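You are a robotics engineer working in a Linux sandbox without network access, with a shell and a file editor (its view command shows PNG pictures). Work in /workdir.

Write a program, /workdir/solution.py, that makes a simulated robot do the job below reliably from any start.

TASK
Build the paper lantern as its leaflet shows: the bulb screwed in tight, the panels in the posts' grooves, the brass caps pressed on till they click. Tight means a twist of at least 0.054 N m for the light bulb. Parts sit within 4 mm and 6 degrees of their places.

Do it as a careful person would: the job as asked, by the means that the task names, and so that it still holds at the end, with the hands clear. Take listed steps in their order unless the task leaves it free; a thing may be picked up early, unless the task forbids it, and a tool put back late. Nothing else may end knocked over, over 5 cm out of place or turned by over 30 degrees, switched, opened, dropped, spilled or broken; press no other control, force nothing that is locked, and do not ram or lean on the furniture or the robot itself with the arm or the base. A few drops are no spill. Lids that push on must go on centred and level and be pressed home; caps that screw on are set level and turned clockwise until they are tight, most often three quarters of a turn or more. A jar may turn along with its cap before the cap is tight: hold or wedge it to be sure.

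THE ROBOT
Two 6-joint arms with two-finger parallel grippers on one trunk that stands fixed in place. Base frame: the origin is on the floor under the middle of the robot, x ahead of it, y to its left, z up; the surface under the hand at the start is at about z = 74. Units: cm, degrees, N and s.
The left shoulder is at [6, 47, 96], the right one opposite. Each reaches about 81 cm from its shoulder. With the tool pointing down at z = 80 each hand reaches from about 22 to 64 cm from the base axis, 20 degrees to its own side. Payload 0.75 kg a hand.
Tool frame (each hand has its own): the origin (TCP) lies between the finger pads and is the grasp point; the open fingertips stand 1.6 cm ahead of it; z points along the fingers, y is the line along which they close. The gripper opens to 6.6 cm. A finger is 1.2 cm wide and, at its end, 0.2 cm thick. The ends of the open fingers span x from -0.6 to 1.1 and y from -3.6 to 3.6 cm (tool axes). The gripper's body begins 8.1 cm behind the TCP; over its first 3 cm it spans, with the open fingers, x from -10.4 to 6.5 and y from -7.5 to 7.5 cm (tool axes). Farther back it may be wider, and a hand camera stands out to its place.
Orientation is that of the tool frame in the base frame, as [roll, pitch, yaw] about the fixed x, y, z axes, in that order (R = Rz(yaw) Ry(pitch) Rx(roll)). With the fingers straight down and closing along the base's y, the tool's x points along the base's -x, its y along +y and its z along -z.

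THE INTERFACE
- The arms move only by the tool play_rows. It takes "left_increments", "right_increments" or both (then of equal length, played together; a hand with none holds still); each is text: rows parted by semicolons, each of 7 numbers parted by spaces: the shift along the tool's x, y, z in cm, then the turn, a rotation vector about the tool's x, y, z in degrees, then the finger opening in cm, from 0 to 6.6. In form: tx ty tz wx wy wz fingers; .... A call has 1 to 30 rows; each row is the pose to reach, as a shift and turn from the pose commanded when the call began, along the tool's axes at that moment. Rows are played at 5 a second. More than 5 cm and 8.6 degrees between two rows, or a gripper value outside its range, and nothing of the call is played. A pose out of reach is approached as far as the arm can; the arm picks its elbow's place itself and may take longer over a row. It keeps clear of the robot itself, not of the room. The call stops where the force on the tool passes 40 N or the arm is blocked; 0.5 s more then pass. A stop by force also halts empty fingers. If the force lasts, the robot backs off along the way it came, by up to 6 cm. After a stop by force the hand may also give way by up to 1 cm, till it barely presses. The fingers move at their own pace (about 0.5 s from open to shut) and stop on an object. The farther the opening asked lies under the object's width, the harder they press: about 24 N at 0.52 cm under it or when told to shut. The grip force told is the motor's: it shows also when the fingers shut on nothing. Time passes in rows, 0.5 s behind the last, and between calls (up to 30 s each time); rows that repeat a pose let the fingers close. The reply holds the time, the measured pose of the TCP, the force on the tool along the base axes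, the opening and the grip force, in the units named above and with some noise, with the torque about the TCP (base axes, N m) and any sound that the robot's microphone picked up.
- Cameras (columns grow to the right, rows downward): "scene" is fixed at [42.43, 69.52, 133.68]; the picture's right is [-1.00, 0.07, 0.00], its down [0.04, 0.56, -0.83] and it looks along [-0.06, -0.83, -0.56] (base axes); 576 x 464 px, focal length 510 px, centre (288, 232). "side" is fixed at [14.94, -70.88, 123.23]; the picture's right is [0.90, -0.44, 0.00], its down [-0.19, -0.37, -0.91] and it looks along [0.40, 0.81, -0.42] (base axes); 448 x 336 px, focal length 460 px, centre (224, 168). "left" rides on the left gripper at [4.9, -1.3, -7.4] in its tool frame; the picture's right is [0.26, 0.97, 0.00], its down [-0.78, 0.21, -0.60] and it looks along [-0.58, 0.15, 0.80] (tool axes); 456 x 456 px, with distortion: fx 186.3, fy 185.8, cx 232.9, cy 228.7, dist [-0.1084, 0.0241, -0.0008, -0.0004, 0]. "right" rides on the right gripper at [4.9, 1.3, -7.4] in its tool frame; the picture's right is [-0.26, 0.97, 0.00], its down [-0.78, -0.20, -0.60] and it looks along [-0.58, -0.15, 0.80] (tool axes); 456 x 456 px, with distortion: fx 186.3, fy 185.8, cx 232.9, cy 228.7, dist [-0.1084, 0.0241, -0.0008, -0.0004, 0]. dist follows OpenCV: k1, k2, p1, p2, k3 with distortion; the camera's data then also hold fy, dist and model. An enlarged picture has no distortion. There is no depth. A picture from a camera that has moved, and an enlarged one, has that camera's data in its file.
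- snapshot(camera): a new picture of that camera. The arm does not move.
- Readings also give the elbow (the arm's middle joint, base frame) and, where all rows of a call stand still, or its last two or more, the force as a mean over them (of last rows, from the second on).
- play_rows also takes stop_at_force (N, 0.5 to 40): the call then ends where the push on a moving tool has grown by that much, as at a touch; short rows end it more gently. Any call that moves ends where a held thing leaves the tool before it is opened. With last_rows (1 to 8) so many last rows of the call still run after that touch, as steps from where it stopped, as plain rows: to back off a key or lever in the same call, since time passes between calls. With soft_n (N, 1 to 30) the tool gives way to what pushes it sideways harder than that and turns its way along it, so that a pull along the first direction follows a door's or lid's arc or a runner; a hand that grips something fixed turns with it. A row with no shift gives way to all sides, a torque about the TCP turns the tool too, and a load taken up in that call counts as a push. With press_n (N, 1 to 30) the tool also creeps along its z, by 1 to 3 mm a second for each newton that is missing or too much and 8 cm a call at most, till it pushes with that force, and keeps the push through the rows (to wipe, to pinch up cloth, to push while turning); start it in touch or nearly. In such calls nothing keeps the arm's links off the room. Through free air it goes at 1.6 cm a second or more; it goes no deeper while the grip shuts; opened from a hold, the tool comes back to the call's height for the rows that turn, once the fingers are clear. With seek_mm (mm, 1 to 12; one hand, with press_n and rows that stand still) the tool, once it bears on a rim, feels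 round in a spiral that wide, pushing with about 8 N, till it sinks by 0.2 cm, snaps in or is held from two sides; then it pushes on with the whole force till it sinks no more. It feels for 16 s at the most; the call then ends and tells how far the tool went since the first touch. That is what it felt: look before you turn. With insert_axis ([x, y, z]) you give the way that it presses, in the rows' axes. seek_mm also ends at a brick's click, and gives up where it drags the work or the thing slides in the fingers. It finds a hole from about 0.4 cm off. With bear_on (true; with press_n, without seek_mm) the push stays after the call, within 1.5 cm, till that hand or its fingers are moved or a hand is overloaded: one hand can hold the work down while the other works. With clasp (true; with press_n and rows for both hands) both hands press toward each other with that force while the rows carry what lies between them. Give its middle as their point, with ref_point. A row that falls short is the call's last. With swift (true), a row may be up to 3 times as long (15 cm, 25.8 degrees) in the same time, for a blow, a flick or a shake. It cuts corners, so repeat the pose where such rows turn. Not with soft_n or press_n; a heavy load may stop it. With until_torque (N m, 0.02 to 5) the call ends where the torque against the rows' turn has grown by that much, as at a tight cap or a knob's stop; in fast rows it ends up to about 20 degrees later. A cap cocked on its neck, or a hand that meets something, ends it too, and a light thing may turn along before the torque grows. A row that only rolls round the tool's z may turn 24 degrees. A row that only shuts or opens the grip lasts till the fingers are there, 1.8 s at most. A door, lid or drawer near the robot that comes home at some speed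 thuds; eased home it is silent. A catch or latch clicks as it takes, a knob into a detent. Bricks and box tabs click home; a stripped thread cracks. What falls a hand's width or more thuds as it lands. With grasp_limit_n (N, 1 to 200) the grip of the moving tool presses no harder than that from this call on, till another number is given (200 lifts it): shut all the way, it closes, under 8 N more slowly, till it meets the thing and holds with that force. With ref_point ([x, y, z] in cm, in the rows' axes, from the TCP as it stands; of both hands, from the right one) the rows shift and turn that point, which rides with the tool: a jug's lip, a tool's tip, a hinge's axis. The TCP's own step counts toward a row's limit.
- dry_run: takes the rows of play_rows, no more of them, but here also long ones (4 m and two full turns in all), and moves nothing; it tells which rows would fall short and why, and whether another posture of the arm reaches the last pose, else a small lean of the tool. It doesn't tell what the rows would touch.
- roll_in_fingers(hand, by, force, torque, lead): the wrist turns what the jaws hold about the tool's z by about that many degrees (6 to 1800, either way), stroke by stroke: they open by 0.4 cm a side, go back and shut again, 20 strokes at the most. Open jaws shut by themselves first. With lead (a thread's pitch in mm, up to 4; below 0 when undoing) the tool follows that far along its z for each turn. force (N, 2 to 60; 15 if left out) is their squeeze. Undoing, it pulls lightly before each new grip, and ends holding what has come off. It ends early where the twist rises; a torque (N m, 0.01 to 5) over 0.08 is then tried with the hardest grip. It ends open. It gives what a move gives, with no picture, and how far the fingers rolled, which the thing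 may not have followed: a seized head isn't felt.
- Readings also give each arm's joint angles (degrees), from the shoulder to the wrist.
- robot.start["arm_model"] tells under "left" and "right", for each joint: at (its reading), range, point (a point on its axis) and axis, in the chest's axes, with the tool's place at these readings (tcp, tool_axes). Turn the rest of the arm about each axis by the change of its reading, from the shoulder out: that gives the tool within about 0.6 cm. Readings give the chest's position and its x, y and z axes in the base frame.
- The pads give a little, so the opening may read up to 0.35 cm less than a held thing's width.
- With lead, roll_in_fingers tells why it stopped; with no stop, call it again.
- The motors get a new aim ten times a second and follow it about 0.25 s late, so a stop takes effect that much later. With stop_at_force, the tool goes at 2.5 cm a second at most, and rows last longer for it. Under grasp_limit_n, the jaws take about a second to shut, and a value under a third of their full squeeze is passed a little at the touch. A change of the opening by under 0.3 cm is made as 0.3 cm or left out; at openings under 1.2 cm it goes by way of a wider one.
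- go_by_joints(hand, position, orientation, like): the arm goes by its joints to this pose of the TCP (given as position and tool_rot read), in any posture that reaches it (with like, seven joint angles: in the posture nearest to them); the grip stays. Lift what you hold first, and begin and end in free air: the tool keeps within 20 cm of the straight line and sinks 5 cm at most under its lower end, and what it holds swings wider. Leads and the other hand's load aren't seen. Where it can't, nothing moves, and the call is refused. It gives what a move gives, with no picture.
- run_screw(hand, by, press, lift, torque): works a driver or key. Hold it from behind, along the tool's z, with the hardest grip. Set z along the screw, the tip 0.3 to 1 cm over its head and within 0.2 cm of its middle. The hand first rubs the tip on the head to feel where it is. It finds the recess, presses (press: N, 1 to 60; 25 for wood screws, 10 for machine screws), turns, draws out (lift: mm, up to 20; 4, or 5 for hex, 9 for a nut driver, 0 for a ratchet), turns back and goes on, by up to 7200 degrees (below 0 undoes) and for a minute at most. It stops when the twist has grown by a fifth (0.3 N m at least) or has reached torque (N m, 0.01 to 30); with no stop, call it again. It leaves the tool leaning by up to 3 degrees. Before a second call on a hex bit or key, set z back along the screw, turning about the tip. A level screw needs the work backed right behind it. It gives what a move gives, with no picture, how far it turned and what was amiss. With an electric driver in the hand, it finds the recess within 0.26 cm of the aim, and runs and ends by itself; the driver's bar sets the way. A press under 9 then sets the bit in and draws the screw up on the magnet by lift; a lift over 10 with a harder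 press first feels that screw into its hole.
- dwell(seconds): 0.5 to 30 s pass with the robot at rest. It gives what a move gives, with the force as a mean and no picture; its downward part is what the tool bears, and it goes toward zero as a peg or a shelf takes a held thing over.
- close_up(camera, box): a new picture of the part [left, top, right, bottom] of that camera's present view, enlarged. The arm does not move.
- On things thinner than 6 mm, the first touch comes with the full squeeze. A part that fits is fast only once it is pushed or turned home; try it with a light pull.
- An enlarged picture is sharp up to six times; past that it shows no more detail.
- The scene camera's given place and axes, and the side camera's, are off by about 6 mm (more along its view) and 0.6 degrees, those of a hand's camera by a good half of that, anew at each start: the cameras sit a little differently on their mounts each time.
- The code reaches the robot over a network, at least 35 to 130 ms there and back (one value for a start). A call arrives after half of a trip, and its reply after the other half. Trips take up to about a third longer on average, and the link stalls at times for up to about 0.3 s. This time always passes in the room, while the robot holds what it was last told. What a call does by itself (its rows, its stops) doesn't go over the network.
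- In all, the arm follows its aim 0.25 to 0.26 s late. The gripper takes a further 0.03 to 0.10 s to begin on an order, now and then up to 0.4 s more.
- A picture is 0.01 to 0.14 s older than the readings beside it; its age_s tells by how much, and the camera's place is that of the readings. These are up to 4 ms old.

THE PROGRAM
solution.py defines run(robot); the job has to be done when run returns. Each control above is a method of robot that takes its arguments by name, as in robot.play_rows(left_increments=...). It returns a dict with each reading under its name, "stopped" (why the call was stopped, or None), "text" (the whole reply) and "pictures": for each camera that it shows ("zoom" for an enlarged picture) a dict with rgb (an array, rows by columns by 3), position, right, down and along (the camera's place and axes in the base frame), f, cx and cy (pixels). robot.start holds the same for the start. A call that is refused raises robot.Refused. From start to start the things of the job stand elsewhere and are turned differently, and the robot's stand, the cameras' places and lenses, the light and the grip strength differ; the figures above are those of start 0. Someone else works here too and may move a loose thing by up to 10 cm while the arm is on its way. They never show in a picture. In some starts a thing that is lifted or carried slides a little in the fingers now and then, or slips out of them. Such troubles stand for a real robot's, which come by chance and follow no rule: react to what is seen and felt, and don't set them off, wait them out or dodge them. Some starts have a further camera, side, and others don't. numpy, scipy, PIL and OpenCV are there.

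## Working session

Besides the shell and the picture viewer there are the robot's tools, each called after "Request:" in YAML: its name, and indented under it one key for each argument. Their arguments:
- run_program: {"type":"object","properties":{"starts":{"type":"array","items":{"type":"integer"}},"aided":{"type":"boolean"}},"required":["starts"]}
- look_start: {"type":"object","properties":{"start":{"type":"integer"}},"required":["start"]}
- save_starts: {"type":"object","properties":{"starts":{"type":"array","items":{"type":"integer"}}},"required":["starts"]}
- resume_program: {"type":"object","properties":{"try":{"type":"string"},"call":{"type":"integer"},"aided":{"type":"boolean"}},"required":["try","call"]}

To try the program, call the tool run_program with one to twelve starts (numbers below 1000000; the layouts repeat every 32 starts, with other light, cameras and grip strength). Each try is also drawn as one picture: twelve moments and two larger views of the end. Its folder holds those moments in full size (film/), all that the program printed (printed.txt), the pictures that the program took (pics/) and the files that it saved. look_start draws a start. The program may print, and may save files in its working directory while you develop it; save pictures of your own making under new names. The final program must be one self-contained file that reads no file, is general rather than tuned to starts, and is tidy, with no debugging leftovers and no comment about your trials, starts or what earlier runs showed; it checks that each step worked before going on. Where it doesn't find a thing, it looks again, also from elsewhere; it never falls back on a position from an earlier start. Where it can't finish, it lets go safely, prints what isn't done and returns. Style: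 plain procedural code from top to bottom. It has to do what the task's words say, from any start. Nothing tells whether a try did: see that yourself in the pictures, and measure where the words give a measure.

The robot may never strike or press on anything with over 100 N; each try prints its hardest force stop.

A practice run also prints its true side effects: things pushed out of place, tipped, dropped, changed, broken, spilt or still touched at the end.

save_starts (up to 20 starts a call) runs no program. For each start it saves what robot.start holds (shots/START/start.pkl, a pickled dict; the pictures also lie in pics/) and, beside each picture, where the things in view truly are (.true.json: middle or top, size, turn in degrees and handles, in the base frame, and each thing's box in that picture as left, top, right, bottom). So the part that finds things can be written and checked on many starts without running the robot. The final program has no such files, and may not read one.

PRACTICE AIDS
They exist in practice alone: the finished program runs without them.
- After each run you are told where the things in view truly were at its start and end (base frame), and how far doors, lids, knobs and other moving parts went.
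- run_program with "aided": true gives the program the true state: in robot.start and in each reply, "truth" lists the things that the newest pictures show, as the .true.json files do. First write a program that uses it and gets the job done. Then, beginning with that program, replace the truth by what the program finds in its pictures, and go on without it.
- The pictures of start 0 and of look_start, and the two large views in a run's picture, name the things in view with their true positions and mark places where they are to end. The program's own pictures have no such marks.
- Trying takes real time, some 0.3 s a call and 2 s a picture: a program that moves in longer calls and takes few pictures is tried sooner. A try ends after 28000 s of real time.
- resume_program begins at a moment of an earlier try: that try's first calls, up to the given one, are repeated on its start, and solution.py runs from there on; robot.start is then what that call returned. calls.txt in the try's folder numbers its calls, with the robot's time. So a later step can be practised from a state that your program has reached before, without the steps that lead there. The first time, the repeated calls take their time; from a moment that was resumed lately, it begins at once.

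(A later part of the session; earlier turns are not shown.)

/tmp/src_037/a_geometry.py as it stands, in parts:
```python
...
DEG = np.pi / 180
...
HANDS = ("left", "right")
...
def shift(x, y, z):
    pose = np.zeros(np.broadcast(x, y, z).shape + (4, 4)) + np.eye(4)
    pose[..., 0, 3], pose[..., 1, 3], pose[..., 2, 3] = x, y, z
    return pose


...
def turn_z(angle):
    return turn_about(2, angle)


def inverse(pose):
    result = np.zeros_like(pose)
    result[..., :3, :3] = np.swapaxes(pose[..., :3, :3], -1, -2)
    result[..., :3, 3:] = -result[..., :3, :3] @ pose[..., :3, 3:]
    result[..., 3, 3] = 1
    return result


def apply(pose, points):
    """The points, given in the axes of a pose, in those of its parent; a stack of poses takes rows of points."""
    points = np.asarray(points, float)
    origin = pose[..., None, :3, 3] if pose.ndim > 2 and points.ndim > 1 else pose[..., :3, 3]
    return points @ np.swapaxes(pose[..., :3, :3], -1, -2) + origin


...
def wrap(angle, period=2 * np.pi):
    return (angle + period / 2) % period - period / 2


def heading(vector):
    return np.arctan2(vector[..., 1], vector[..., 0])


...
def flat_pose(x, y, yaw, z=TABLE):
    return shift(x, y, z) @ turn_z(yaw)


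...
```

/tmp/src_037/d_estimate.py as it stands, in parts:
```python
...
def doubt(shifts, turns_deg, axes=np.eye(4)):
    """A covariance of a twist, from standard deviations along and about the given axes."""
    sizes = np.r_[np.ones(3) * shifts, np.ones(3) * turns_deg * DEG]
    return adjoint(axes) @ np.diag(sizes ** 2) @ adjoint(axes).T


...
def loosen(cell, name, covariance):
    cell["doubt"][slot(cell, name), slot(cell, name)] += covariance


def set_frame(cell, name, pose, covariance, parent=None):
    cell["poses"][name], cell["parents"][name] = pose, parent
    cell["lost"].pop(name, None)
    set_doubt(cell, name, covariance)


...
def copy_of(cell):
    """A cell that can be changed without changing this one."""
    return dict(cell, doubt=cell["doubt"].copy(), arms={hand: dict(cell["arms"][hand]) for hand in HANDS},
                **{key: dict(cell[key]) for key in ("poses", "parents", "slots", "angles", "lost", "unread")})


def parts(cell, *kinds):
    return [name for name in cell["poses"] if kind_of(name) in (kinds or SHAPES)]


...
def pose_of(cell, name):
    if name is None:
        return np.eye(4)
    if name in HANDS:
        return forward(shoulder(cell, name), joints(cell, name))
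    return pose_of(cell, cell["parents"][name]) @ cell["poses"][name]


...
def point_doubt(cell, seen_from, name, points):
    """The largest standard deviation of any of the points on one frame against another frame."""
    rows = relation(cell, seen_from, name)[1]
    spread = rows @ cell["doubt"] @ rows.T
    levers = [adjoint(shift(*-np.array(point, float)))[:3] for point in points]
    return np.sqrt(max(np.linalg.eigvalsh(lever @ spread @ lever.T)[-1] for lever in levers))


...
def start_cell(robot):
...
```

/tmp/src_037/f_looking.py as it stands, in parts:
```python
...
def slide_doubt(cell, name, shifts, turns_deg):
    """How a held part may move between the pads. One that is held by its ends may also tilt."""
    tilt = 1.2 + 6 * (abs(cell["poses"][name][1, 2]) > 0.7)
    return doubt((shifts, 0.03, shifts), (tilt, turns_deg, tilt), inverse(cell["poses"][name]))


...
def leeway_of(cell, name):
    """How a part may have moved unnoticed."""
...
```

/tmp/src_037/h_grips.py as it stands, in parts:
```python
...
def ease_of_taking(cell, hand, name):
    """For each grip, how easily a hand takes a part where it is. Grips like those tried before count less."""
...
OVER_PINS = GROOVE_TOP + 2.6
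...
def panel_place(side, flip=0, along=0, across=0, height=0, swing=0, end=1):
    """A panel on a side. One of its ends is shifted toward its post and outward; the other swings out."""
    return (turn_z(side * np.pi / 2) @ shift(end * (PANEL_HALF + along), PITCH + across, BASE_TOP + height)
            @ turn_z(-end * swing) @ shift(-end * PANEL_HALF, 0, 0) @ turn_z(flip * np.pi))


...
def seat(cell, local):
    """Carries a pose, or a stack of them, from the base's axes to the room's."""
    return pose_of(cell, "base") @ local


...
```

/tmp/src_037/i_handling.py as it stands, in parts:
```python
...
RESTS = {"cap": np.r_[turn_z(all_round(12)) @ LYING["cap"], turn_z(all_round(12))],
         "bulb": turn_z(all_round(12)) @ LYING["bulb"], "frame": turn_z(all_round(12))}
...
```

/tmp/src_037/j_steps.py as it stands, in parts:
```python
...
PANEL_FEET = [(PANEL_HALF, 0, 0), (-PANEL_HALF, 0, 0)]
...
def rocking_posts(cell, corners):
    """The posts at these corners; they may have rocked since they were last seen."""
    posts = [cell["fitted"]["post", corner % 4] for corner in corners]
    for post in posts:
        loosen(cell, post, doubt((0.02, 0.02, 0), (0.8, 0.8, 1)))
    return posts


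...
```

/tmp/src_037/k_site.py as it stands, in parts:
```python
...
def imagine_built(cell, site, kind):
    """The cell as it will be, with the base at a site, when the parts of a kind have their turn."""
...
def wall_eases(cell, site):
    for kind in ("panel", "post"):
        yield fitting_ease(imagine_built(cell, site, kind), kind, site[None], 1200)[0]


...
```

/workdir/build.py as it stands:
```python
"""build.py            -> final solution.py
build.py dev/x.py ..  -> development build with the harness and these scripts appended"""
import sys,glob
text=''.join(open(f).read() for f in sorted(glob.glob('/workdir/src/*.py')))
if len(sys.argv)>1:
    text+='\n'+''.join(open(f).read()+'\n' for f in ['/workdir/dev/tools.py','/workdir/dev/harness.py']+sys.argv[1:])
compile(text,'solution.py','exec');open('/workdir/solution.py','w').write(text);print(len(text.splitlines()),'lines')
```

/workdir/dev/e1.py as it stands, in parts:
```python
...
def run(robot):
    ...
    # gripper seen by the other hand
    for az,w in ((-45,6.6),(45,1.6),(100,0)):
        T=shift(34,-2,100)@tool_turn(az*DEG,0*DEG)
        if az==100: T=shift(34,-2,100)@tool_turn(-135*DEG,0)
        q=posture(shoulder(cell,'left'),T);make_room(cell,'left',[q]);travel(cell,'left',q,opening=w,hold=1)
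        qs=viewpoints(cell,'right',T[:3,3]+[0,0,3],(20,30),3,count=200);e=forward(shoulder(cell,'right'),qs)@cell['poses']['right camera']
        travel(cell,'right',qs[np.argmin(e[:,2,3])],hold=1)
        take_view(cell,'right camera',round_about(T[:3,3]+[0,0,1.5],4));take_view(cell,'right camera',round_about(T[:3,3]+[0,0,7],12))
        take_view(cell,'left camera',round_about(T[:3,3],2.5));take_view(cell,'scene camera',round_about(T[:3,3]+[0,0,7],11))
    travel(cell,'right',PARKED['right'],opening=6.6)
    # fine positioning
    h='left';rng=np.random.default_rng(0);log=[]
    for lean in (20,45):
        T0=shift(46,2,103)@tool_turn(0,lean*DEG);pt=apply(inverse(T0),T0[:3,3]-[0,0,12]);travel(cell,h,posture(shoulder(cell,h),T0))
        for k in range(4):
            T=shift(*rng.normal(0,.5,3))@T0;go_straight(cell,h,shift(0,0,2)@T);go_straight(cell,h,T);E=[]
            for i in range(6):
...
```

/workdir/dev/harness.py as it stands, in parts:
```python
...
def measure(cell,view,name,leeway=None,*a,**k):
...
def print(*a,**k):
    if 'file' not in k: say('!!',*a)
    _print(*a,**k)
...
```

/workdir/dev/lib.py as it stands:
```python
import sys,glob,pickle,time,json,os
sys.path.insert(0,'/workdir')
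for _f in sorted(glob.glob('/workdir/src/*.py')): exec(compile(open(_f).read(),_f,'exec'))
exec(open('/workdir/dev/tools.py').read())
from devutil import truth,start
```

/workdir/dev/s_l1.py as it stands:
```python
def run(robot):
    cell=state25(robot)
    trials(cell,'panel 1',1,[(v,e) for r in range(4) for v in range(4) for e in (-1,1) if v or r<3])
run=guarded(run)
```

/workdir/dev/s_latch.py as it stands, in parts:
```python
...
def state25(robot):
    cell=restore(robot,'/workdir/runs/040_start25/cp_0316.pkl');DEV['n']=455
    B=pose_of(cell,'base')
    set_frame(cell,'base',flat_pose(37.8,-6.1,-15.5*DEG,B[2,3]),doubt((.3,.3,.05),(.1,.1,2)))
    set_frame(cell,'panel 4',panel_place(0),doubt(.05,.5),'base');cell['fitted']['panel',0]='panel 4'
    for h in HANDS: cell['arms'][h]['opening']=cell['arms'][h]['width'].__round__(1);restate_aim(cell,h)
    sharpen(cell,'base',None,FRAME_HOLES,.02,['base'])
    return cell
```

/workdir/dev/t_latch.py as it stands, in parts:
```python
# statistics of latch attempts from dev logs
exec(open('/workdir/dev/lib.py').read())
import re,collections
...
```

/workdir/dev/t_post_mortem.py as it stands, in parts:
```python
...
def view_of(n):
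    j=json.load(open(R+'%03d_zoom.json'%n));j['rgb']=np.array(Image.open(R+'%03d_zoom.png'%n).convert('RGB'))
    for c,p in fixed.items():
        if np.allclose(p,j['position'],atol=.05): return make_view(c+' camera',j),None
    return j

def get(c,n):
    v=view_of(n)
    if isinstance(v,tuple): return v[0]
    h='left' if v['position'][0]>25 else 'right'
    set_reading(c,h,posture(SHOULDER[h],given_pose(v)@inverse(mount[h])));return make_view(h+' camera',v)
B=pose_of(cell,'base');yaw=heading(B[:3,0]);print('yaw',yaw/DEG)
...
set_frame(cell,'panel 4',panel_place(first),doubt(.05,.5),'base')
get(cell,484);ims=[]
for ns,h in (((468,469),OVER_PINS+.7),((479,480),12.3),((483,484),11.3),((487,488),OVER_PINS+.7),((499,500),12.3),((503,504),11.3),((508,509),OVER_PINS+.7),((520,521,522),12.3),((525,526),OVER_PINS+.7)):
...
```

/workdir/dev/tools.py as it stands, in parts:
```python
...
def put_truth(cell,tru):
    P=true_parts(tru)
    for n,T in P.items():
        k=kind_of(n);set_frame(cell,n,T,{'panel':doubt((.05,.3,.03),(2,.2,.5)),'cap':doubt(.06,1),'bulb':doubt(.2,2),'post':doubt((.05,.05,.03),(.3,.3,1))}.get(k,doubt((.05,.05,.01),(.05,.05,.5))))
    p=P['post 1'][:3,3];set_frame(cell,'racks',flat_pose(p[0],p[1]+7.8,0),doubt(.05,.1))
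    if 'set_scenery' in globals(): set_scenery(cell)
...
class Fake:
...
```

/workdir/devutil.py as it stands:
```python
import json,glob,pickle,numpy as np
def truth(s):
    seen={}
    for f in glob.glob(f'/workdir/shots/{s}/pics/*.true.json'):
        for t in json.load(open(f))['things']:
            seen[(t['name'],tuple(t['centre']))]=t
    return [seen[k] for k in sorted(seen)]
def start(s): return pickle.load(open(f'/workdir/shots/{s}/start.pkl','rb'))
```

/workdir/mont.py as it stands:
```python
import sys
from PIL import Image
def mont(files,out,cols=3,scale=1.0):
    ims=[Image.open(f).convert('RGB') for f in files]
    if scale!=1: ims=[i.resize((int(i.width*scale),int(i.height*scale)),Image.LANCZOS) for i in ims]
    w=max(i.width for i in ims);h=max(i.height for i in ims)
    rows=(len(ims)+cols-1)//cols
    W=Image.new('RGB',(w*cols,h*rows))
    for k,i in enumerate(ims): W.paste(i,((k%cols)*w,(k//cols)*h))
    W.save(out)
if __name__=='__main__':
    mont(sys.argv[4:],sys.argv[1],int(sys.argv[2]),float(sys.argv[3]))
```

```bash
cd /workdir && ./lg 041 see | head -30 | cut -c1-200; cat runs/041_start25/calls.txt | tail -12; ls runs/037_start25/pics | grep -E "^4[56]" | tr '\n' ' '
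```

```text
== /workdir/runs/041_start25/log.txt
[458 887s] 
[458 887s]    see 458 scene base q0.68 n461 s1  [-0.04 -0.04 -0.  ] [ 0.1 -0.1 -0.1]
[459 887s]    see 459 side base q0.69 n442 s4  [ 0.02 -0.   -0.  ] [-0.   0.1 -0. ]
[459 887s] pick_up left panel 1 lean -30 az 87 at [ 0.49 -0.   12.95] [47.39 20.06 74.45] yaw 90.3 tilt 1.8
[460 895s]    reply play_rows heard: thud
[462 897s]    see 462 left panel 1 q0.09 n291 s0 REJECTED [-0.05  0.04 -0.03] [ 0.  0. -0.]
[462 897s] lose panel 1
[462 897s] Traceback (most recent call last):
  File "solution.py", line 3063, in run
    try: f(Proxy(robot))
         ~^^^^^^^^^^^^^^
  File "solution.py", line 3162, in run
    trials(cell,'panel 1',1,[(v,e) for r in range(4) for v in range(4) for e in (-1,1) if v or r<3])
    ~~~~~~^^^^^^^^^^^^^^^^^^^^^^^^^^^^^^^^^^^^^^^^^^^^^^^^^^^^^^^^^^^^^^^^^^^^^^^^^^^^^^^^^^^^^^^^^^
  File "solution.py", line 3144, in trials
    hand,k=fetch(cell,name,seat(cell,GOALS["panel"][side]))
           ~~~~~^^^^^^^^^^^^^^^^^^^^^^^^^^^^^^^^^^^^^^^^^^^
  File "solution.py", line 2125, in fetch
    pick_up(cell, hand, name, grip)
    ~~~~~~~^^^^^^^^^^^^^^^^^^^^^^^^
  File "solution.py", line 3083, in g
    r=f(cell,*a,**k)
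  File "solution.py", line 1939, in pick_up
    take_hold(cell, hand, name, grip)
    ~~~~~~~~~^^^^^^^^^^^^^^^^^^^^^^^^
  File "solution.py", line 1927, in take_hold
    reach_for(cell, hand, name, taken, width)
    ~~~~~~~~~^^^^^^^^^^^^^^^^^^^^^^^^^^^^^^^^
  File "solution.py", line 1895, in reach_for
451 876.8 s play_rows
452 883.5 s play_rows
453 884.9 s play_rows
454 885.2 s close_up
455 885.5 s close_up
456 886.4 s go_by_joints
457 887.2 s go_by_joints
458 887.4 s close_up
459 887.7 s close_up
460 894.8 s play_rows
461 896.6 s play_rows
462 896.8 s close_up
455_zoom.json 455_zoom.png 458_zoom.json 458_zoom.png 466_zoom.json 466_zoom.png 468_zoom.json 468_zoom.png 469_zoom.json 469_zoom.png 
```

View /workdir/runs/041_start25/film.png

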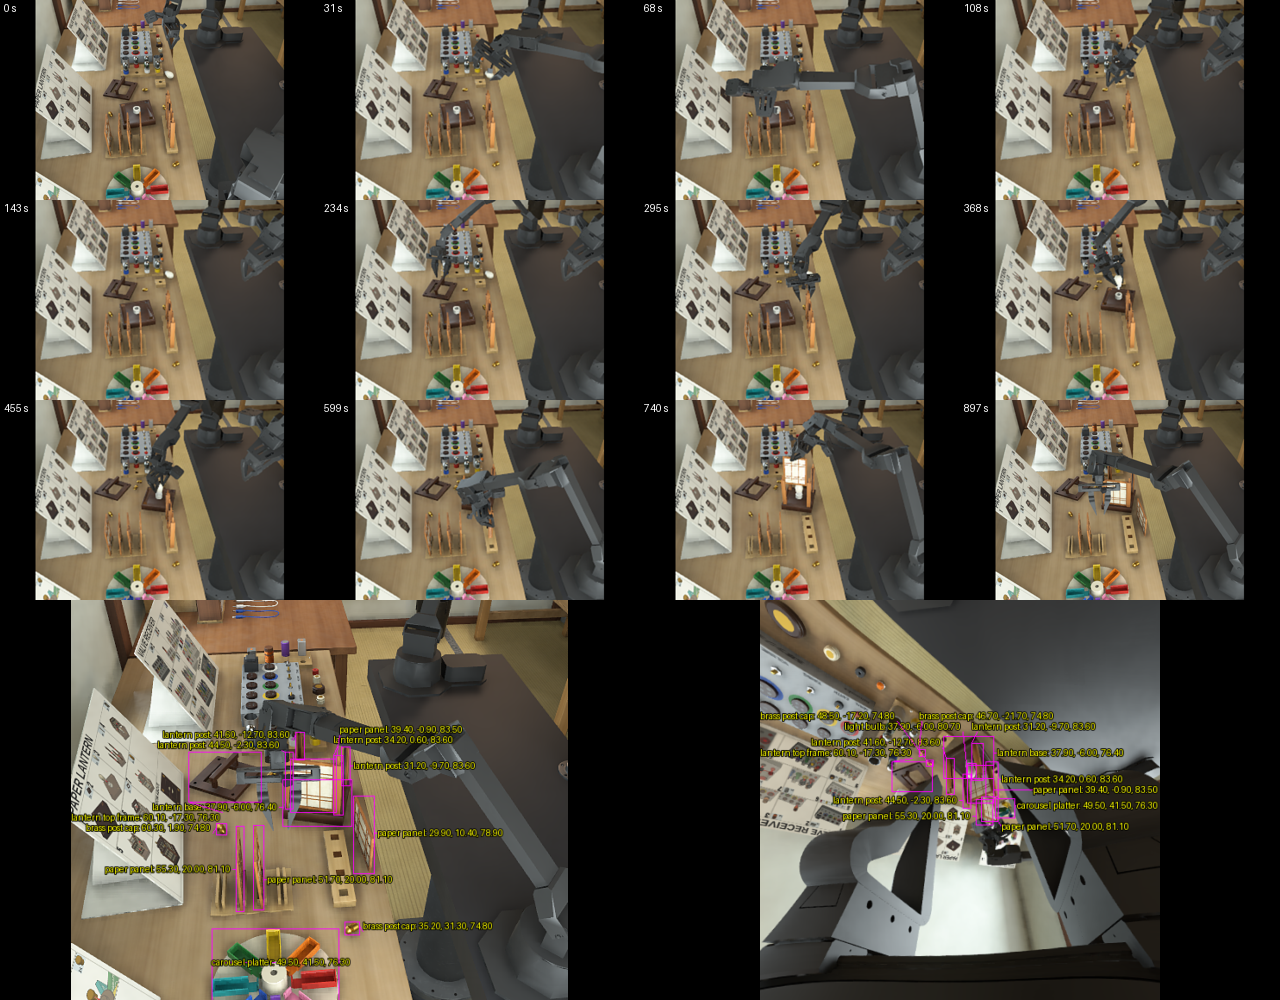

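```bash
cd /workdir && awk '$4=="close_up" && $1>340 && $1<460 {printf "%s(%d) ",$1,$2}' runs/037_start25/calls.txt
```

```text
346(659) 350(670) 356(676) 359(680) 361(690) 372(702) 377(723) 378(723) 388(747) 389(747) 391(754) 394(758) 405(785) 406(785) 412(794) 415(808) 423(817) 425(822) 426(822) 435(845) 436(845) 439(855) 440(856) 443(860) 444(860) 454(885) 455(885) 458(894) 459(894) 
```

```bash
cd /workdir && sed -i "s/DEV\['n'\]=455/DEV['n']=412/" dev/s_latch.py && python3 build.py dev/s_latch.py dev/s_l1.py
```

```text
3164 lines
```

Request:
resume_program:
  try: "037_start25"
  call: 412

```text
start 25: the program ran to its end; ended at 1628 s after 350 calls; force stops 0; side effects: lantern panel is still touched; picture: runs/042_start25/film.png
truly, at the start (base frame, cm): lantern base middle [48.6, 3.1, 76.4], turned 8.0 degrees; lantern post middle [35.5, 23.3, 82.8], turned -90.0 degrees; lantern post middle [35.5, 18.1, 82.8], turned 90.0 degrees; lantern post middle [35.5, 12.9, 82.8], turned 0.0 degrees; lantern post middle [35.5, 7.7, 82.8], turned -90.0 degrees; paper panel middle [47.3, 20.0, 81.1], turned -90.0 degrees; paper panel middle [51.7, 20.0, 81.1], turned -90.0 degrees; paper panel middle [55.3, 20.0, 81.1], turned -90.0 degrees; paper panel middle [59.7, 20.0, 81.1], turned -90.0 degrees; lantern top frame middle [56.2, -16.6, 76.3], turned -109.0 degrees; light bulb middle [31.0, -26.1, 75.5], turned -68.0 degrees; brass post cap middle [44.3, -14.6, 74.8], turned 7.0 degrees; brass post cap middle [35.7, -0.4, 74.8], turned 101.0 degrees; brass post cap middle [35.2, 31.3, 74.8], turned 29.0 degrees; brass post cap middle [60.3, 1.9, 74.8], turned 116.0 degrees; yellow valve middle [36.6, -29.3, 78.2], turned -90.0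 degrees
truly, at the end (base frame, cm): lantern base middle [37.9, -6.0, 76.4], turned -16.0 degrees; lantern post middle [31.2, -9.7, 83.6], turned -16.0 degrees; lantern post middle [34.2, 0.6, 83.6], turned -106.0 degrees; lantern post middle [44.5, -2.3, 83.6], turned 164.0 degrees; lantern post middle [41.6, -12.7, 83.6], turned 74.0 degrees; paper panel middle [32.8, -4.4, 100.0], turned 74.0 degrees; paper panel middle [51.7, 20.0, 81.1], turned -90.0 degrees; paper panel middle [55.3, 20.0, 81.1], turned -90.0 degrees; paper panel middle [39.4, -0.9, 83.5], turned -16.0 degrees; lantern top frame middle [60.1, -17.3, 76.3], turned -120.0 degrees; light bulb middle [37.9, -6.0, 80.7], turned -54.0 degrees; brass post cap middle [46.7, -21.7, 74.8], turned 90.0 degrees; brass post cap middle [48.5, -17.2, 74.8], turned 149.0 degrees; brass post cap middle [35.2, 31.3, 74.8], turned 29.0 degrees; brass post cap middle [60.3, 1.9, 74.8], turned 116.0 degrees; yellow valve middle [36.6, -29.3, 78.2], turned -90.0 degrees
```

```bash
cd /workdir; grep -h "TRIAL\|pick_up\|END" runs/042*/log.txt | sed 's/^\[\([0-9]*\) [0-9]*s\]/\1/; s/, /,/g' | sort -k4,4 -k6,6 -s
```

```text
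434 TRIAL v 0 end -1 True [[0.42,-0.07],[0.59,-0.08]] tops [[-5.38,0.04],[5.43,0.0]] [37.78 -6.14]
535 TRIAL v 0 end -1 True [[0.35,-0.13],[0.54,-0.06]] tops [[-5.34,-0.04],[5.34,-0.03]] [37.77 -6.08]
618 TRIAL v 0 end -1 True [[0.34,-0.21],[0.7,-0.18]] tops [[-5.32,-0.03],[5.49,-0.11]] [37.8  -6.03]
447 TRIAL v 0 end 1 True [[0.45,0.0],[0.56,0.05]] tops [[5.43,-0.02],[-5.38,-0.03]] [37.78 -6.14]
545 TRIAL v 0 end 1 True [[0.38,0.0],[0.53,-0.06]] tops [[5.44,-0.03],[-5.27,-0.09]] [37.79 -6.08]
629 TRIAL v 0 end 1 True [[0.51,-0.1],[0.55,-0.16]] tops [[5.63,-0.06],[-5.21,-0.07]] [37.81 -6.04]
458 TRIAL v 1 end -1 True [[0.53,-0.03],[0.49,-0.02]] tops [[-5.38,-0.0],[5.44,-0.0]] [37.78 -6.14]
554 TRIAL v 1 end -1 True [[0.35,-0.09],[0.51,-0.05]] tops [[-5.24,-0.14],[5.4,-0.09]] [37.8  -6.07]
639 TRIAL v 1 end -1 True [[0.46,-0.2],[0.54,-0.06]] tops [[-5.34,-0.08],[5.44,-0.08]] [37.8  -6.03]
705 TRIAL v 1 end -1 True [[0.26,-0.23],[0.55,-0.12]] tops [[-5.24,-0.07],[5.35,-0.04]] [37.81 -6.06]
471 TRIAL v 1 end 1 True [[0.52,-0.08],[0.61,0.03]] tops [[5.55,-0.03],[-5.37,-0.04]] [37.78 -6.13]
567 TRIAL v 1 end 1 True [[0.47,-0.11],[0.46,-0.2]] tops [[5.47,-0.01],[-5.23,-0.07]] [37.79 -6.06]
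650 TRIAL v 1 end 1 True [[0.51,-0.09],[0.58,-0.14]] tops [[5.59,-0.05],[-5.29,-0.05]] [37.82 -6.03]
715 TRIAL v 1 end 1 True [[0.57,-0.17],[0.36,-0.22]] tops [[5.39,-0.04],[-5.3,-0.05]] [37.81 -6.04]
762 END real 1283s cpu 24s
486 TRIAL v 2 end -1 True [[0.43,-0.06],[0.6,-0.08]] tops [[-5.38,0.04],[5.45,-0.02]] [37.78 -6.14]
578 TRIAL v 2 end -1 True [[0.49,-0.15],[0.52,-0.06]] tops [[-5.32,-0.05],[5.49,-0.05]] [37.79 -6.05]
661 TRIAL v 2 end -1 True [[0.32,-0.18],[0.68,-0.11]] tops [[-5.28,-0.11],[5.53,-0.1]] [37.85 -6.01]
727 TRIAL v 2 end -1 True [[0.41,-0.17],[0.44,-0.01]] tops [[-5.3,-0.14],[5.37,-0.0]] [37.8  -6.04]
505 TRIAL v 2 end 1 True [[0.53,0.03],[0.45,0.06]] tops [[5.39,-0.1],[-5.4,-0.01]] [37.79 -6.13]
588 TRIAL v 2 end 1 True [[0.62,-0.17],[0.32,-0.16]] tops [[5.44,-0.08],[-5.3,-0.06]] [37.8  -6.04]
674 TRIAL v 2 end 1 True [[0.7,-0.22],[0.32,-0.24]] tops [[5.54,-0.12],[-5.28,-0.0]] [37.85 -6.03]
739 TRIAL v 2 end 1 True [[0.56,-0.14],[0.31,-0.16]] tops [[5.39,-0.09],[-5.3,-0.1]] [37.8  -6.05]
516 TRIAL v 3 end -1 True [[0.35,-0.01],[0.47,0.04]] tops [[-5.35,-0.1],[5.26,-0.04]] [37.79 -6.12]
598 TRIAL v 3 end -1 True [[0.33,-0.14],[0.68,-0.19]] tops [[-5.31,-0.06],[5.54,-0.11]] [37.8  -6.04]
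684 TRIAL v 3 end -1 True [[0.32,-0.28],[0.65,-0.2]] tops [[-5.24,-0.06],[5.61,-0.09]] [37.86 -6.03]
750 TRIAL v 3 end -1 True [[0.36,-0.18],[0.42,-0.01]] tops [[-5.29,-0.09],[5.37,0.01]] [37.82 -6.04]
526 TRIAL v 3 end 1 True [[0.4,-0.06],[0.48,-0.07]] tops [[5.3,0.03],[-5.37,0.0]] [37.8  -6.12]
608 TRIAL v 3 end 1 True [[0.56,-0.07],[0.45,-0.12]] tops [[5.53,-0.07],[-5.32,-0.05]] [37.8  -6.03]
695 TRIAL v 3 end 1 True [[0.5,-0.05],[0.36,-0.12]] tops [[5.42,-0.04],[-5.3,-0.07]] [37.81 -6.07]
761 TRIAL v 3 end 1 True [[0.42,0.01],[0.4,-0.15]] tops [[5.43,-0.04],[-5.29,-0.08]] [37.82 -6.04]
416 pick_up left panel 1 lean -30 az 87 at [ 0.49 -0.   12.95] [47.39 20.06 74.45] yaw 90.3 tilt 1.8
423   -> pick_up width 0.37
```

```bash
cd /workdir && python3 - <<'E' | sed 's/np.float64//g'
s=open('/workdir/dev/t_post_mortem.py').read()
exec(s[:s.index('get(cell,484);ims')])
set_frame(cell,'base',flat_pose(37.79,-6.13,-15.5*DEG,B[2,3]),doubt(.02,.3))
S=inverse(seat(cell,panel_place(side)))
for n in range(456,900):
    if os.path.exists(R+'%03d_zoom.json'%n):
        v=get(cell,n)
        if v['camera']=='left camera':
            T=S@pose_of(cell,'left') if n>460 else inverse(pose_of(cell,'panel 1'))@pose_of(cell,'left')
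            out=[]
            for flip in (0,):
                c=copy_of(cell);P=seat(cell,panel_place(side,height=T[2,3]-12.95)) if n>460 else pose_of(cell,'panel 1')
                if n>460: P=P@turn_z(wrap(heading(T[:3,1])-np.pi/2,np.pi));P[:3,3]+=pose_of(cell,'left')[:3,1]*((pose_of(cell,'left')-P)[:3,3]@pose_of(cell,'left')[:3,1])
                set_frame(c,'panel 1',inverse(pose_of(c,'left'))@P,doubt(.1,1),'left');loosen(c,'panel 1',slide_doubt(c,'panel 1',.7,5));c['arms']['left']['width']=.37 if n>460 else 2.5
                q=measure(c,v,'panel 1');G=inverse(c['poses']['panel 1']);out+=[round(q or 0,2),G[:3,3].round(2),round(np.arctan2(G[0,2],-G[2,2])/DEG,1)]
            print(n,T[:3,3].round(2),'lean %.1f'%(np.arctan2(T[0,2],-T[2,2])/DEG),out)
E
./lg 042 see | sed -n '4,24p' | cut -c1-150
```

```text
yaw -13.521448268966639
{0: array([39.4, -0.7]), 1: array([32.7, -4.4]), 2: array([ 36.4, -11.1]), 3: array([43.1, -7.4])}
458 [ 2.22  0.12 16.42] lean -29.7 [(0.68), array([ 2.19,  0.18, 16.03]), (-30.4)]
484 [ 0.02  0.05 23.77] lean -28.9 [(0.84), array([-0.36,  0.05, 12.76]), (-30.2)]
521 [-0.28  0.37 25.45] lean -30.2 [(0.82), array([-0.34,  0.03, 12.68]), (-37.0)]
[416 796s]    see 416 side base q0.68 n430 s3  [ 0.03 -0.   -0.01] [ 0.  0. -0.]
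[416 796s] pick_up left panel 1 lean -30 az 87 at [ 0.49 -0.   12.95] [47.39 20.06 74.45] yaw 90.3 tilt 1.8
[418 802s]    see 418 left panel 1 q0.63 n343 s1  [-0.03  0.02  0.07] [-0.   0.  -0.1]
[423 808s]    see 423 scene panel 1 q0.57 n354 s3  [ 0.43 -0.22  0.13] [-0.7 -2.7  1.5]
[423 808s]   -> line_up None sd 0.218 mm [476.  206.7 789. ] deg [ 0.4 -4.4 92.1]
[423 808s]   -> pick_up width 0.37
[426 818s]    see 426 right base q0.73 n158 s5  [ 0.07 -0.24 -0.35] [-0.3  0.1 -0.2]
[426 818s]    see 426 right post 3 q0.57 n158 s1  [ 0.    0.02 -0.01] [-0.1  0.5 -0.2]
[426 818s]    see 426 right post 4 q0.61 n126 s1  [ 0.01 -0.   -0.01] [ 0.5 -0.7  0.2]
[426 818s]    see 426 right panel 1 q0.79 n327 s3  [-0.35  0.06 -0.  ] [ 0.4  2.6 -1.3]
[427 818s]    see 427 scene base q0.66 n185 s1  [-0.02 -0.06  0.  ] [0. 0. 0.]
[427 818s]    see 427 scene post 3 q0.68 n133 s6  [-0.   -0.02 -0.03] [ 0.1 -0.3  0.8]
[427 818s]    see 427 scene post 4 q0.70 n159 s1  [ 0.02  0.01 -0.01] [ 0.  -0.1 -0. ]
[427 818s]    see 427 scene panel 1 q0.62 n103 s4  [-0.05  0.06 -0.04] [-0.1 -0.  -0.1]
[427 818s]   -> line_up base sd 0.048 mm [-62.6   8.6 195.5] deg [  2.    1.6 -80.2]
[428 820s]   -> hover mm [-0.1 -0.6  0.2] deg [-0.   0.2 -0.2]
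[429 821s]   -> ease_in mm [ 0.1 -1.2  0.7] deg [-0.2  0.2 -0.3] F [0. 0. 0.] read [ 6.9 -9.9  1.6]
[430 828s]   -> ease_in mm [ 0.  -0.3 -0.5] deg [-0.2  0.1 -0. ] F [0. 0. 0.] read [  7.1 -10.4   1.1]
[431 832s]   -> ease_in mm [-0.4  0.6 -0.3] deg [-0.  -0.1  0.2] F [0. 0. 0.] read [-4.   4.9 -1.3]
[432 838s]   -> ease_in mm [-0.6 -1.  -0.9] deg [-0.3 -0.  -0.1] F [0. 0. 0.] read [  7.2 -11.4   2.6]
[433 838s]    see 433 right base q0.71 n250 s1  [ 0.01  0.03 -0.03] [-0.  0.  0.]
```

```bash
cd /workdir && python3 - <<'E' | sed 's/np.float64//g; s/, /,/g'
s=open('/workdir/dev/t_post_mortem.py').read()
exec(s[:s.index('get(cell,484);ims')])
get(cell,484)
set_frame(cell,'base',flat_pose(37.79,-6.13,-15.5*DEG,B[2,3]),doubt((.1,.1,.02),.3))
ns=[n for n in range(524,860) if os.path.exists(R+'%03d_zoom.json'%n)]
groups=[]
for n in ns:
    if groups and n-groups[-1][-1]<=2: groups[-1].append(n)
    else: groups.append([n])
for g in groups:
    best=None
    for h in (OVER_PINS+.7,12,8):
        c=copy_of(cell);set_frame(c,'panel 2',panel_place(side,height=h),doubt(.6,(2,4,8)),'base');posts=rocking_posts(c,(side,side+1));posts=rocking_posts(c,(side,side+1));q=[];cams=''
        for n in g:
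            v=get(c,n);cams+=v['camera'][:2]+' '
            q.append([round(measure(c,v,p,leeway_of(c,p)) or 0,2) for p in ['base']+posts+['panel 2']][-1])
        if best is None or sum(q)>sum(best[0]): best=q,c
        if min(q)>.55: break
    q,c=best;S=inverse(seat(c,panel_place(side)))
    print(g[0],cams,q,apply(S@pose_of(c,'panel 2'),PANEL_FEET).round(2).tolist(),[apply(S@pose_of(c,p),(0,0,14))[:2].round(2).tolist() for p in posts],'sd %.2f'%point_doubt(c,'base','panel 2',PANEL_FEET))
E
```

```text
yaw -13.521448268966639
{0: array([39.4,-0.7]),1: array([32.7,-4.4]),2: array([ 36.4,-11.1]),3: array([43.1,-7.4])}
525 ri sc  [(0.82),0] [[5.75,-0.63,15.91],[-3.93,0.88,15.49]] [[5.48,0.01],[-5.36,-0.03]] sd 0.08
537 ri  [(0.7)] [[4.94,-0.33,15.05],[-4.83,0.3,15.32]] [[5.53,-0.02],[-5.4,-0.01]] sd 0.45
540 ri  [(0.58)] [[5.0,-0.2,15.06],[-4.78,0.37,15.32]] [[5.72,-0.04],[-5.46,0.04]] sd 0.50
544 ri ri  [(0.7),(0.7)] [[5.55,2.08,16.42],[-4.07,0.2,16.29]] [[5.79,-0.09],[-5.49,0.08]] sd 0.06
553 ri  [(0.71)] [[5.07,-0.52,14.78],[-4.69,0.31,15.21]] [[5.62,0.02],[-5.4,-0.05]] sd 0.46
556 ri  [(0.58)] [[4.94,0.13,14.84],[-4.86,0.53,14.96]] [[5.38,0.34],[-5.42,-0.04]] sd 0.50
559 ri ri  [(0.66),(0.67)] [[5.53,2.12,16.55],[-4.07,0.18,16.38]] [[5.57,-0.17],[-5.5,0.03]] sd 0.06
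570 ri ri  [(0.71),(0.57)] [[5.03,-0.28,14.94],[-4.74,0.32,15.15]] [[5.69,-0.06],[-5.45,-0.01]] sd 0.39
576 ri  [(0.67)] [[5.58,2.15,16.37],[-4.04,0.26,16.28]] [[5.54,-0.12],[-5.43,0.05]] sd 0.09
585 ri ri  [(0.71),(0.57)] [[5.06,-0.26,14.87],[-4.72,0.35,15.15]] [[5.8,-0.11],[-5.49,0.05]] sd 0.40
591 ri  [(0.67)] [[5.64,2.15,16.37],[-3.96,0.19,16.26]] [[5.51,-0.13],[-5.45,-0.02]] sd 0.09
599 ri  [(0.72)] [[5.06,-0.0,15.07],[-4.73,0.41,15.21]] [[5.78,-0.09],[-5.42,-0.01]] sd 0.44
602 ri  [(0.76)] [[5.26,-0.07,10.55],[-4.54,0.17,10.67]] [[6.0,-0.05],[-5.14,-0.38]] sd 0.09
605 ri sc  [(0.86),(0.65)] [[4.72,0.08,16.19],[-4.89,2.02,16.24]] [[5.44,-0.01],[-5.32,-0.03]] sd 0.05
617 ri ri  [(0.73),(0.61)] [[5.19,-0.28,14.99],[-4.59,0.27,15.2]] [[5.93,0.01],[-5.48,0.07]] sd 0.40
622 ri sc  [(0.87),(0.65)] [[4.84,0.08,16.33],[-4.78,1.98,16.32]] [[5.44,0.01],[-5.34,-0.01]] sd 0.06
634 ri  [(0.69)] [[4.97,-0.23,14.99],[-4.81,0.33,15.25]] [[5.65,-0.06],[-5.43,0.02]] sd 0.46
637 ri  [(0.67)] [[4.93,0.09,14.26],[-4.86,0.45,14.37]] [[6.39,-0.42],[-5.46,0.03]] sd 0.44
640 ri ri  [(0.67),(0.67)] [[5.7,2.1,16.41],[-3.9,0.12,16.29]] [[5.5,-0.07],[-5.42,-0.02]] sd 0.06
651 ri  [(0.71)] [[5.11,-0.14,14.98],[-4.67,0.46,15.28]] [[5.83,-0.01],[-5.4,-0.05]] sd 0.45
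654 ri  [(0.58)] [[5.0,-0.24,14.93],[-4.77,0.42,15.22]] [[6.38,-0.4],[-5.44,0.05]] sd 0.50
657 ri ri  [(0.65),(0.66)] [[5.74,2.09,16.39],[-3.87,0.18,16.26]] [[5.84,-0.06],[-5.45,0.05]] sd 0.06
667 ri  [(0.58)] [[5.17,-0.11,15.73],[-4.61,0.48,16.0]] [[5.77,-0.57],[-5.42,-0.09]] sd 0.52
670 ri  [(0.62)] [[5.14,0.03,14.8],[-4.65,0.56,15.03]] [[5.57,-0.64],[-5.48,-0.01]] sd 0.50
674 ri  [(0.68)] [[5.8,1.88,16.41],[-3.82,0.01,16.27]] [[5.49,-0.08],[-5.47,0.05]] sd 0.10
684 ri  [(0.71)] [[5.12,-0.27,15.0],[-4.65,0.38,15.29]] [[5.85,-0.15],[-5.47,0.04]] sd 0.46
687 ri  [(0.58)] [[4.97,0.01,15.18],[-4.82,0.4,15.31]] [[5.35,0.19],[-5.43,-0.05]] sd 0.50
690 ri  [(0.68)] [[5.88,2.28,16.55],[-3.68,0.14,16.37]] [[5.82,0.02],[-5.44,0.03]] sd 0.10
699 ri  [(0.63)] [[5.15,-0.28,15.59],[-4.63,0.35,15.91]] [[5.77,-0.08],[-5.42,0.01]] sd 0.50
702 ri  [(0.6)] [[5.03,-0.16,14.93],[-4.74,0.48,15.21]] [[5.54,0.21],[-5.44,0.04]] sd 0.50
706 ri sc  [(0.8),(0.66)] [[4.91,0.05,16.04],[-4.71,1.92,16.05]] [[5.64,0.21],[-5.35,0.02]] sd 0.06
717 ri  [(0.72)] [[4.99,-0.47,14.93],[-4.76,0.34,15.33]] [[5.68,-0.06],[-5.44,-0.0]] sd 0.46
720 ri  [(0.57)] [[4.9,-0.35,14.9],[-4.85,0.55,14.95]] [[5.69,0.02],[-5.46,0.08]] sd 0.50
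723 ri sc  [(0.84),(0.54)] [[5.13,0.3,16.39],[-4.52,1.99,16.23]] [[5.48,0.0],[-5.33,-0.03]] sd 0.07
735 ri  [(0.72)] [[5.03,-0.13,15.04],[-4.75,0.46,15.15]] [[5.66,0.08],[-5.43,0.03]] sd 0.45
739 ri  [(0.79)] [[5.24,0.33,10.88],[-4.56,0.31,10.79]] [[5.76,0.1],[-5.43,0.01]] sd 0.09
742 ri ri  [(0.69),(0.67)] [[5.69,2.22,16.26],[-3.92,0.29,16.18]] [[5.77,0.12],[-5.47,0.08]] sd 0.06
752 ri  [(0.71)] [[5.08,-0.04,15.06],[-4.71,0.37,15.22]] [[5.65,-0.02],[-5.42,0.04]] sd 0.45
755 ri  [(0.57)] [[5.0,0.08,15.1],[-4.79,0.45,15.23]] [[5.27,0.37],[-5.46,0.08]] sd 0.50
758 ri ri  [(0.67),(0.67)] [[5.6,2.19,16.44],[-3.99,0.21,16.27]] [[5.54,-0.16],[-5.41,-0.06]] sd 0.06
768 ri  [(0.62)] [[5.17,-0.29,15.53],[-4.6,0.37,15.85]] [[5.75,0.05],[-5.39,-0.06]] sd 0.50
772 ri  [(0.79)] [[5.25,0.18,10.9],[-4.55,0.22,10.82]] [[5.93,-0.03],[-5.4,-0.05]] sd 0.09
775 si sc sc sc sc sc ri  [0,0,0,0,0,0,(0.68)] [[5.87,2.54,16.36],[-3.63,0.15,16.17]] [[5.85,-0.08],[-5.36,0.0]] sd 0.09
791 ri  [(0.72)] [[5.09,-0.22,14.86],[-4.69,0.38,15.12]] [[5.72,-0.02],[-5.43,0.04]] sd 0.45
794 ri  [(0.78)] [[5.24,0.29,10.98],[-4.56,0.28,10.88]] [[5.75,0.08],[-5.41,-0.02]] sd 0.09
797 ri  [(0.67)] [[5.82,2.06,16.59],[-3.79,0.11,16.45]] [[5.53,-0.15],[-5.4,-0.09]] sd 0.10
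806 ri  [(0.73)] [[5.09,-0.29,14.98],[-4.69,0.34,15.28]] [[5.75,-0.06],[-5.4,-0.01]] sd 0.45
809 ri  [(0.62)] [[5.04,-0.4,14.75],[-4.71,0.48,15.16]] [[5.88,-0.02],[-5.46,0.1]] sd 0.50
813 ri sc  [(0.88),(0.61)] [[4.78,0.17,16.15],[-4.84,2.04,16.2]] [[5.47,-0.04],[-5.3,-0.01]] sd 0.06
824 ri ri  [(0.79),(0.53)] [[5.16,0.31,11.93],[-4.64,0.35,12.0]] [[5.89,-0.04],[-5.47,0.09]] sd 0.09
829 ri sc  [(0.87),(0.71)] [[4.75,0.14,16.3],[-4.86,2.05,16.35]] [[5.45,0.02],[-5.32,0.04]] sd 0.06
841 ri  [(0.71)] [[5.01,-0.22,15.01],[-4.77,0.37,15.23]] [[5.68,-0.03],[-5.48,0.12]] sd 0.45
844 ri  [(0.69)] [[4.95,0.19,14.15],[-4.84,0.53,14.3]] [[5.72,0.05],[-5.44,0.06]] sd 0.44
847 ri ri  [(0.62),(0.61)] [[5.39,1.81,15.58],[-4.17,-0.35,15.78]] [[5.49,-0.11],[-5.49,0.09]] sd 0.09
858 ri  [(0.72)] [[5.11,-0.24,15.03],[-4.66,0.36,15.3]] [[5.71,0.0],[-5.43,0.04]] sd 0.45
```

```bash
cd /workdir && python3 - <<'E' | sed 's/np.float64//g; s/, /,/g'
exec(open('/workdir/dev/lib.py').read())
for s in (25,20):
    cell=start_cell(Fake(start(s)));put_truth(cell,truth(s))
    site=flat_pose(45.5,6.5,0)
    for n in parts(cell,'cap'):
        if pose_of(cell,n)[0,3]>58:
            bare=copy_of(cell)
            for o in parts(cell,'frame','base'): bare['poses'][o]=shift(0,0,-50)
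            print(s,n,pose_of(cell,n)[:2,3].round(1),'now',[round(ease_of_taking(cell,h,n).max(),1) for h in HANDS],'base at site',[round(ease_of_taking(imagine_built(cell,site,'bulb'),h,n).max(),1) for h in HANDS],'bare',[round(ease_of_taking(bare,h,n).max(),1) for h in HANDS])
for n in parts(cell,*RESTS): 
    if n!='bulb': del cell['poses'][n]
for p in ((36.5,-5.5,-15),(37.9,-5.9,-16),(37.3,-5.7,-15),(35,-5.5,-15),(33.5,-5.5,-15),(36.5,-7,-15),(36.5,-3.5,0)):
    print(p,np.round(list(wall_eases(cell,flat_pose(p[0],p[1],p[2]*DEG))),1))
E
```

```text
25 cap 4 [60.9  0.7] now [(-inf),(-inf)] base at site [(-inf),(-25.0)] bare [(-8.6),(-23.0)]
20 cap 4 [61.4  6.3] now [(-inf),(-inf)] base at site [(-inf),(-inf)] bare [(-25.8),(-inf)]
(36.5,-5.5,-15) [-17.2  -2.6]
(37.9,-5.9,-16) [-20.5  -2.7]
(37.3,-5.7,-15) [-18.   -2.7]
(35,-5.5,-15) [-16.2  -2.5]
(33.5,-5.5,-15) [-12.6  -2.3]
(36.5,-7,-15) [-20.8  -2.6]
(36.5,-3.5,0) [-31.3  -3. ]
```

```bash
cd /workdir && ls runs/037_start25/pics | grep png | sed 's/_.*//' | sort -n | awk '$1>1180 && $1<1500' | tr '\n' ' '; python3 mont.py /tmp/m.png 6 0.45 $(ls runs/037_start25/pics | grep png | sed 's/_.*//' | sort -n | awk '$1>1200' | head -30 | sed 's#.*#runs/037_start25/pics/&_zoom.png#')
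```

```text
1182 1183 1185 1194 1197 1208 1209 1212 1213 1217 1218 1219 1233 1234 1237 1240 1241 1254 1255 1258 1261 1262 1273 1274 1277 1280 1281 1291 1292 1298 1301 1311 1313 1314 1325 1326 1329 1330 1331 1333 1334 1335 1337 1347 1349 1350 1361 1362 1365 1366 1367 1369 1370 1372 1382 1383 1385 1395 1396 1398 1407 1408 1411 1421 1422 1425 1435 1436 1437 1439 1447 1448 1449 1451 1461 1462 1465 1475 1476 1477 1480 1490 1493 
```

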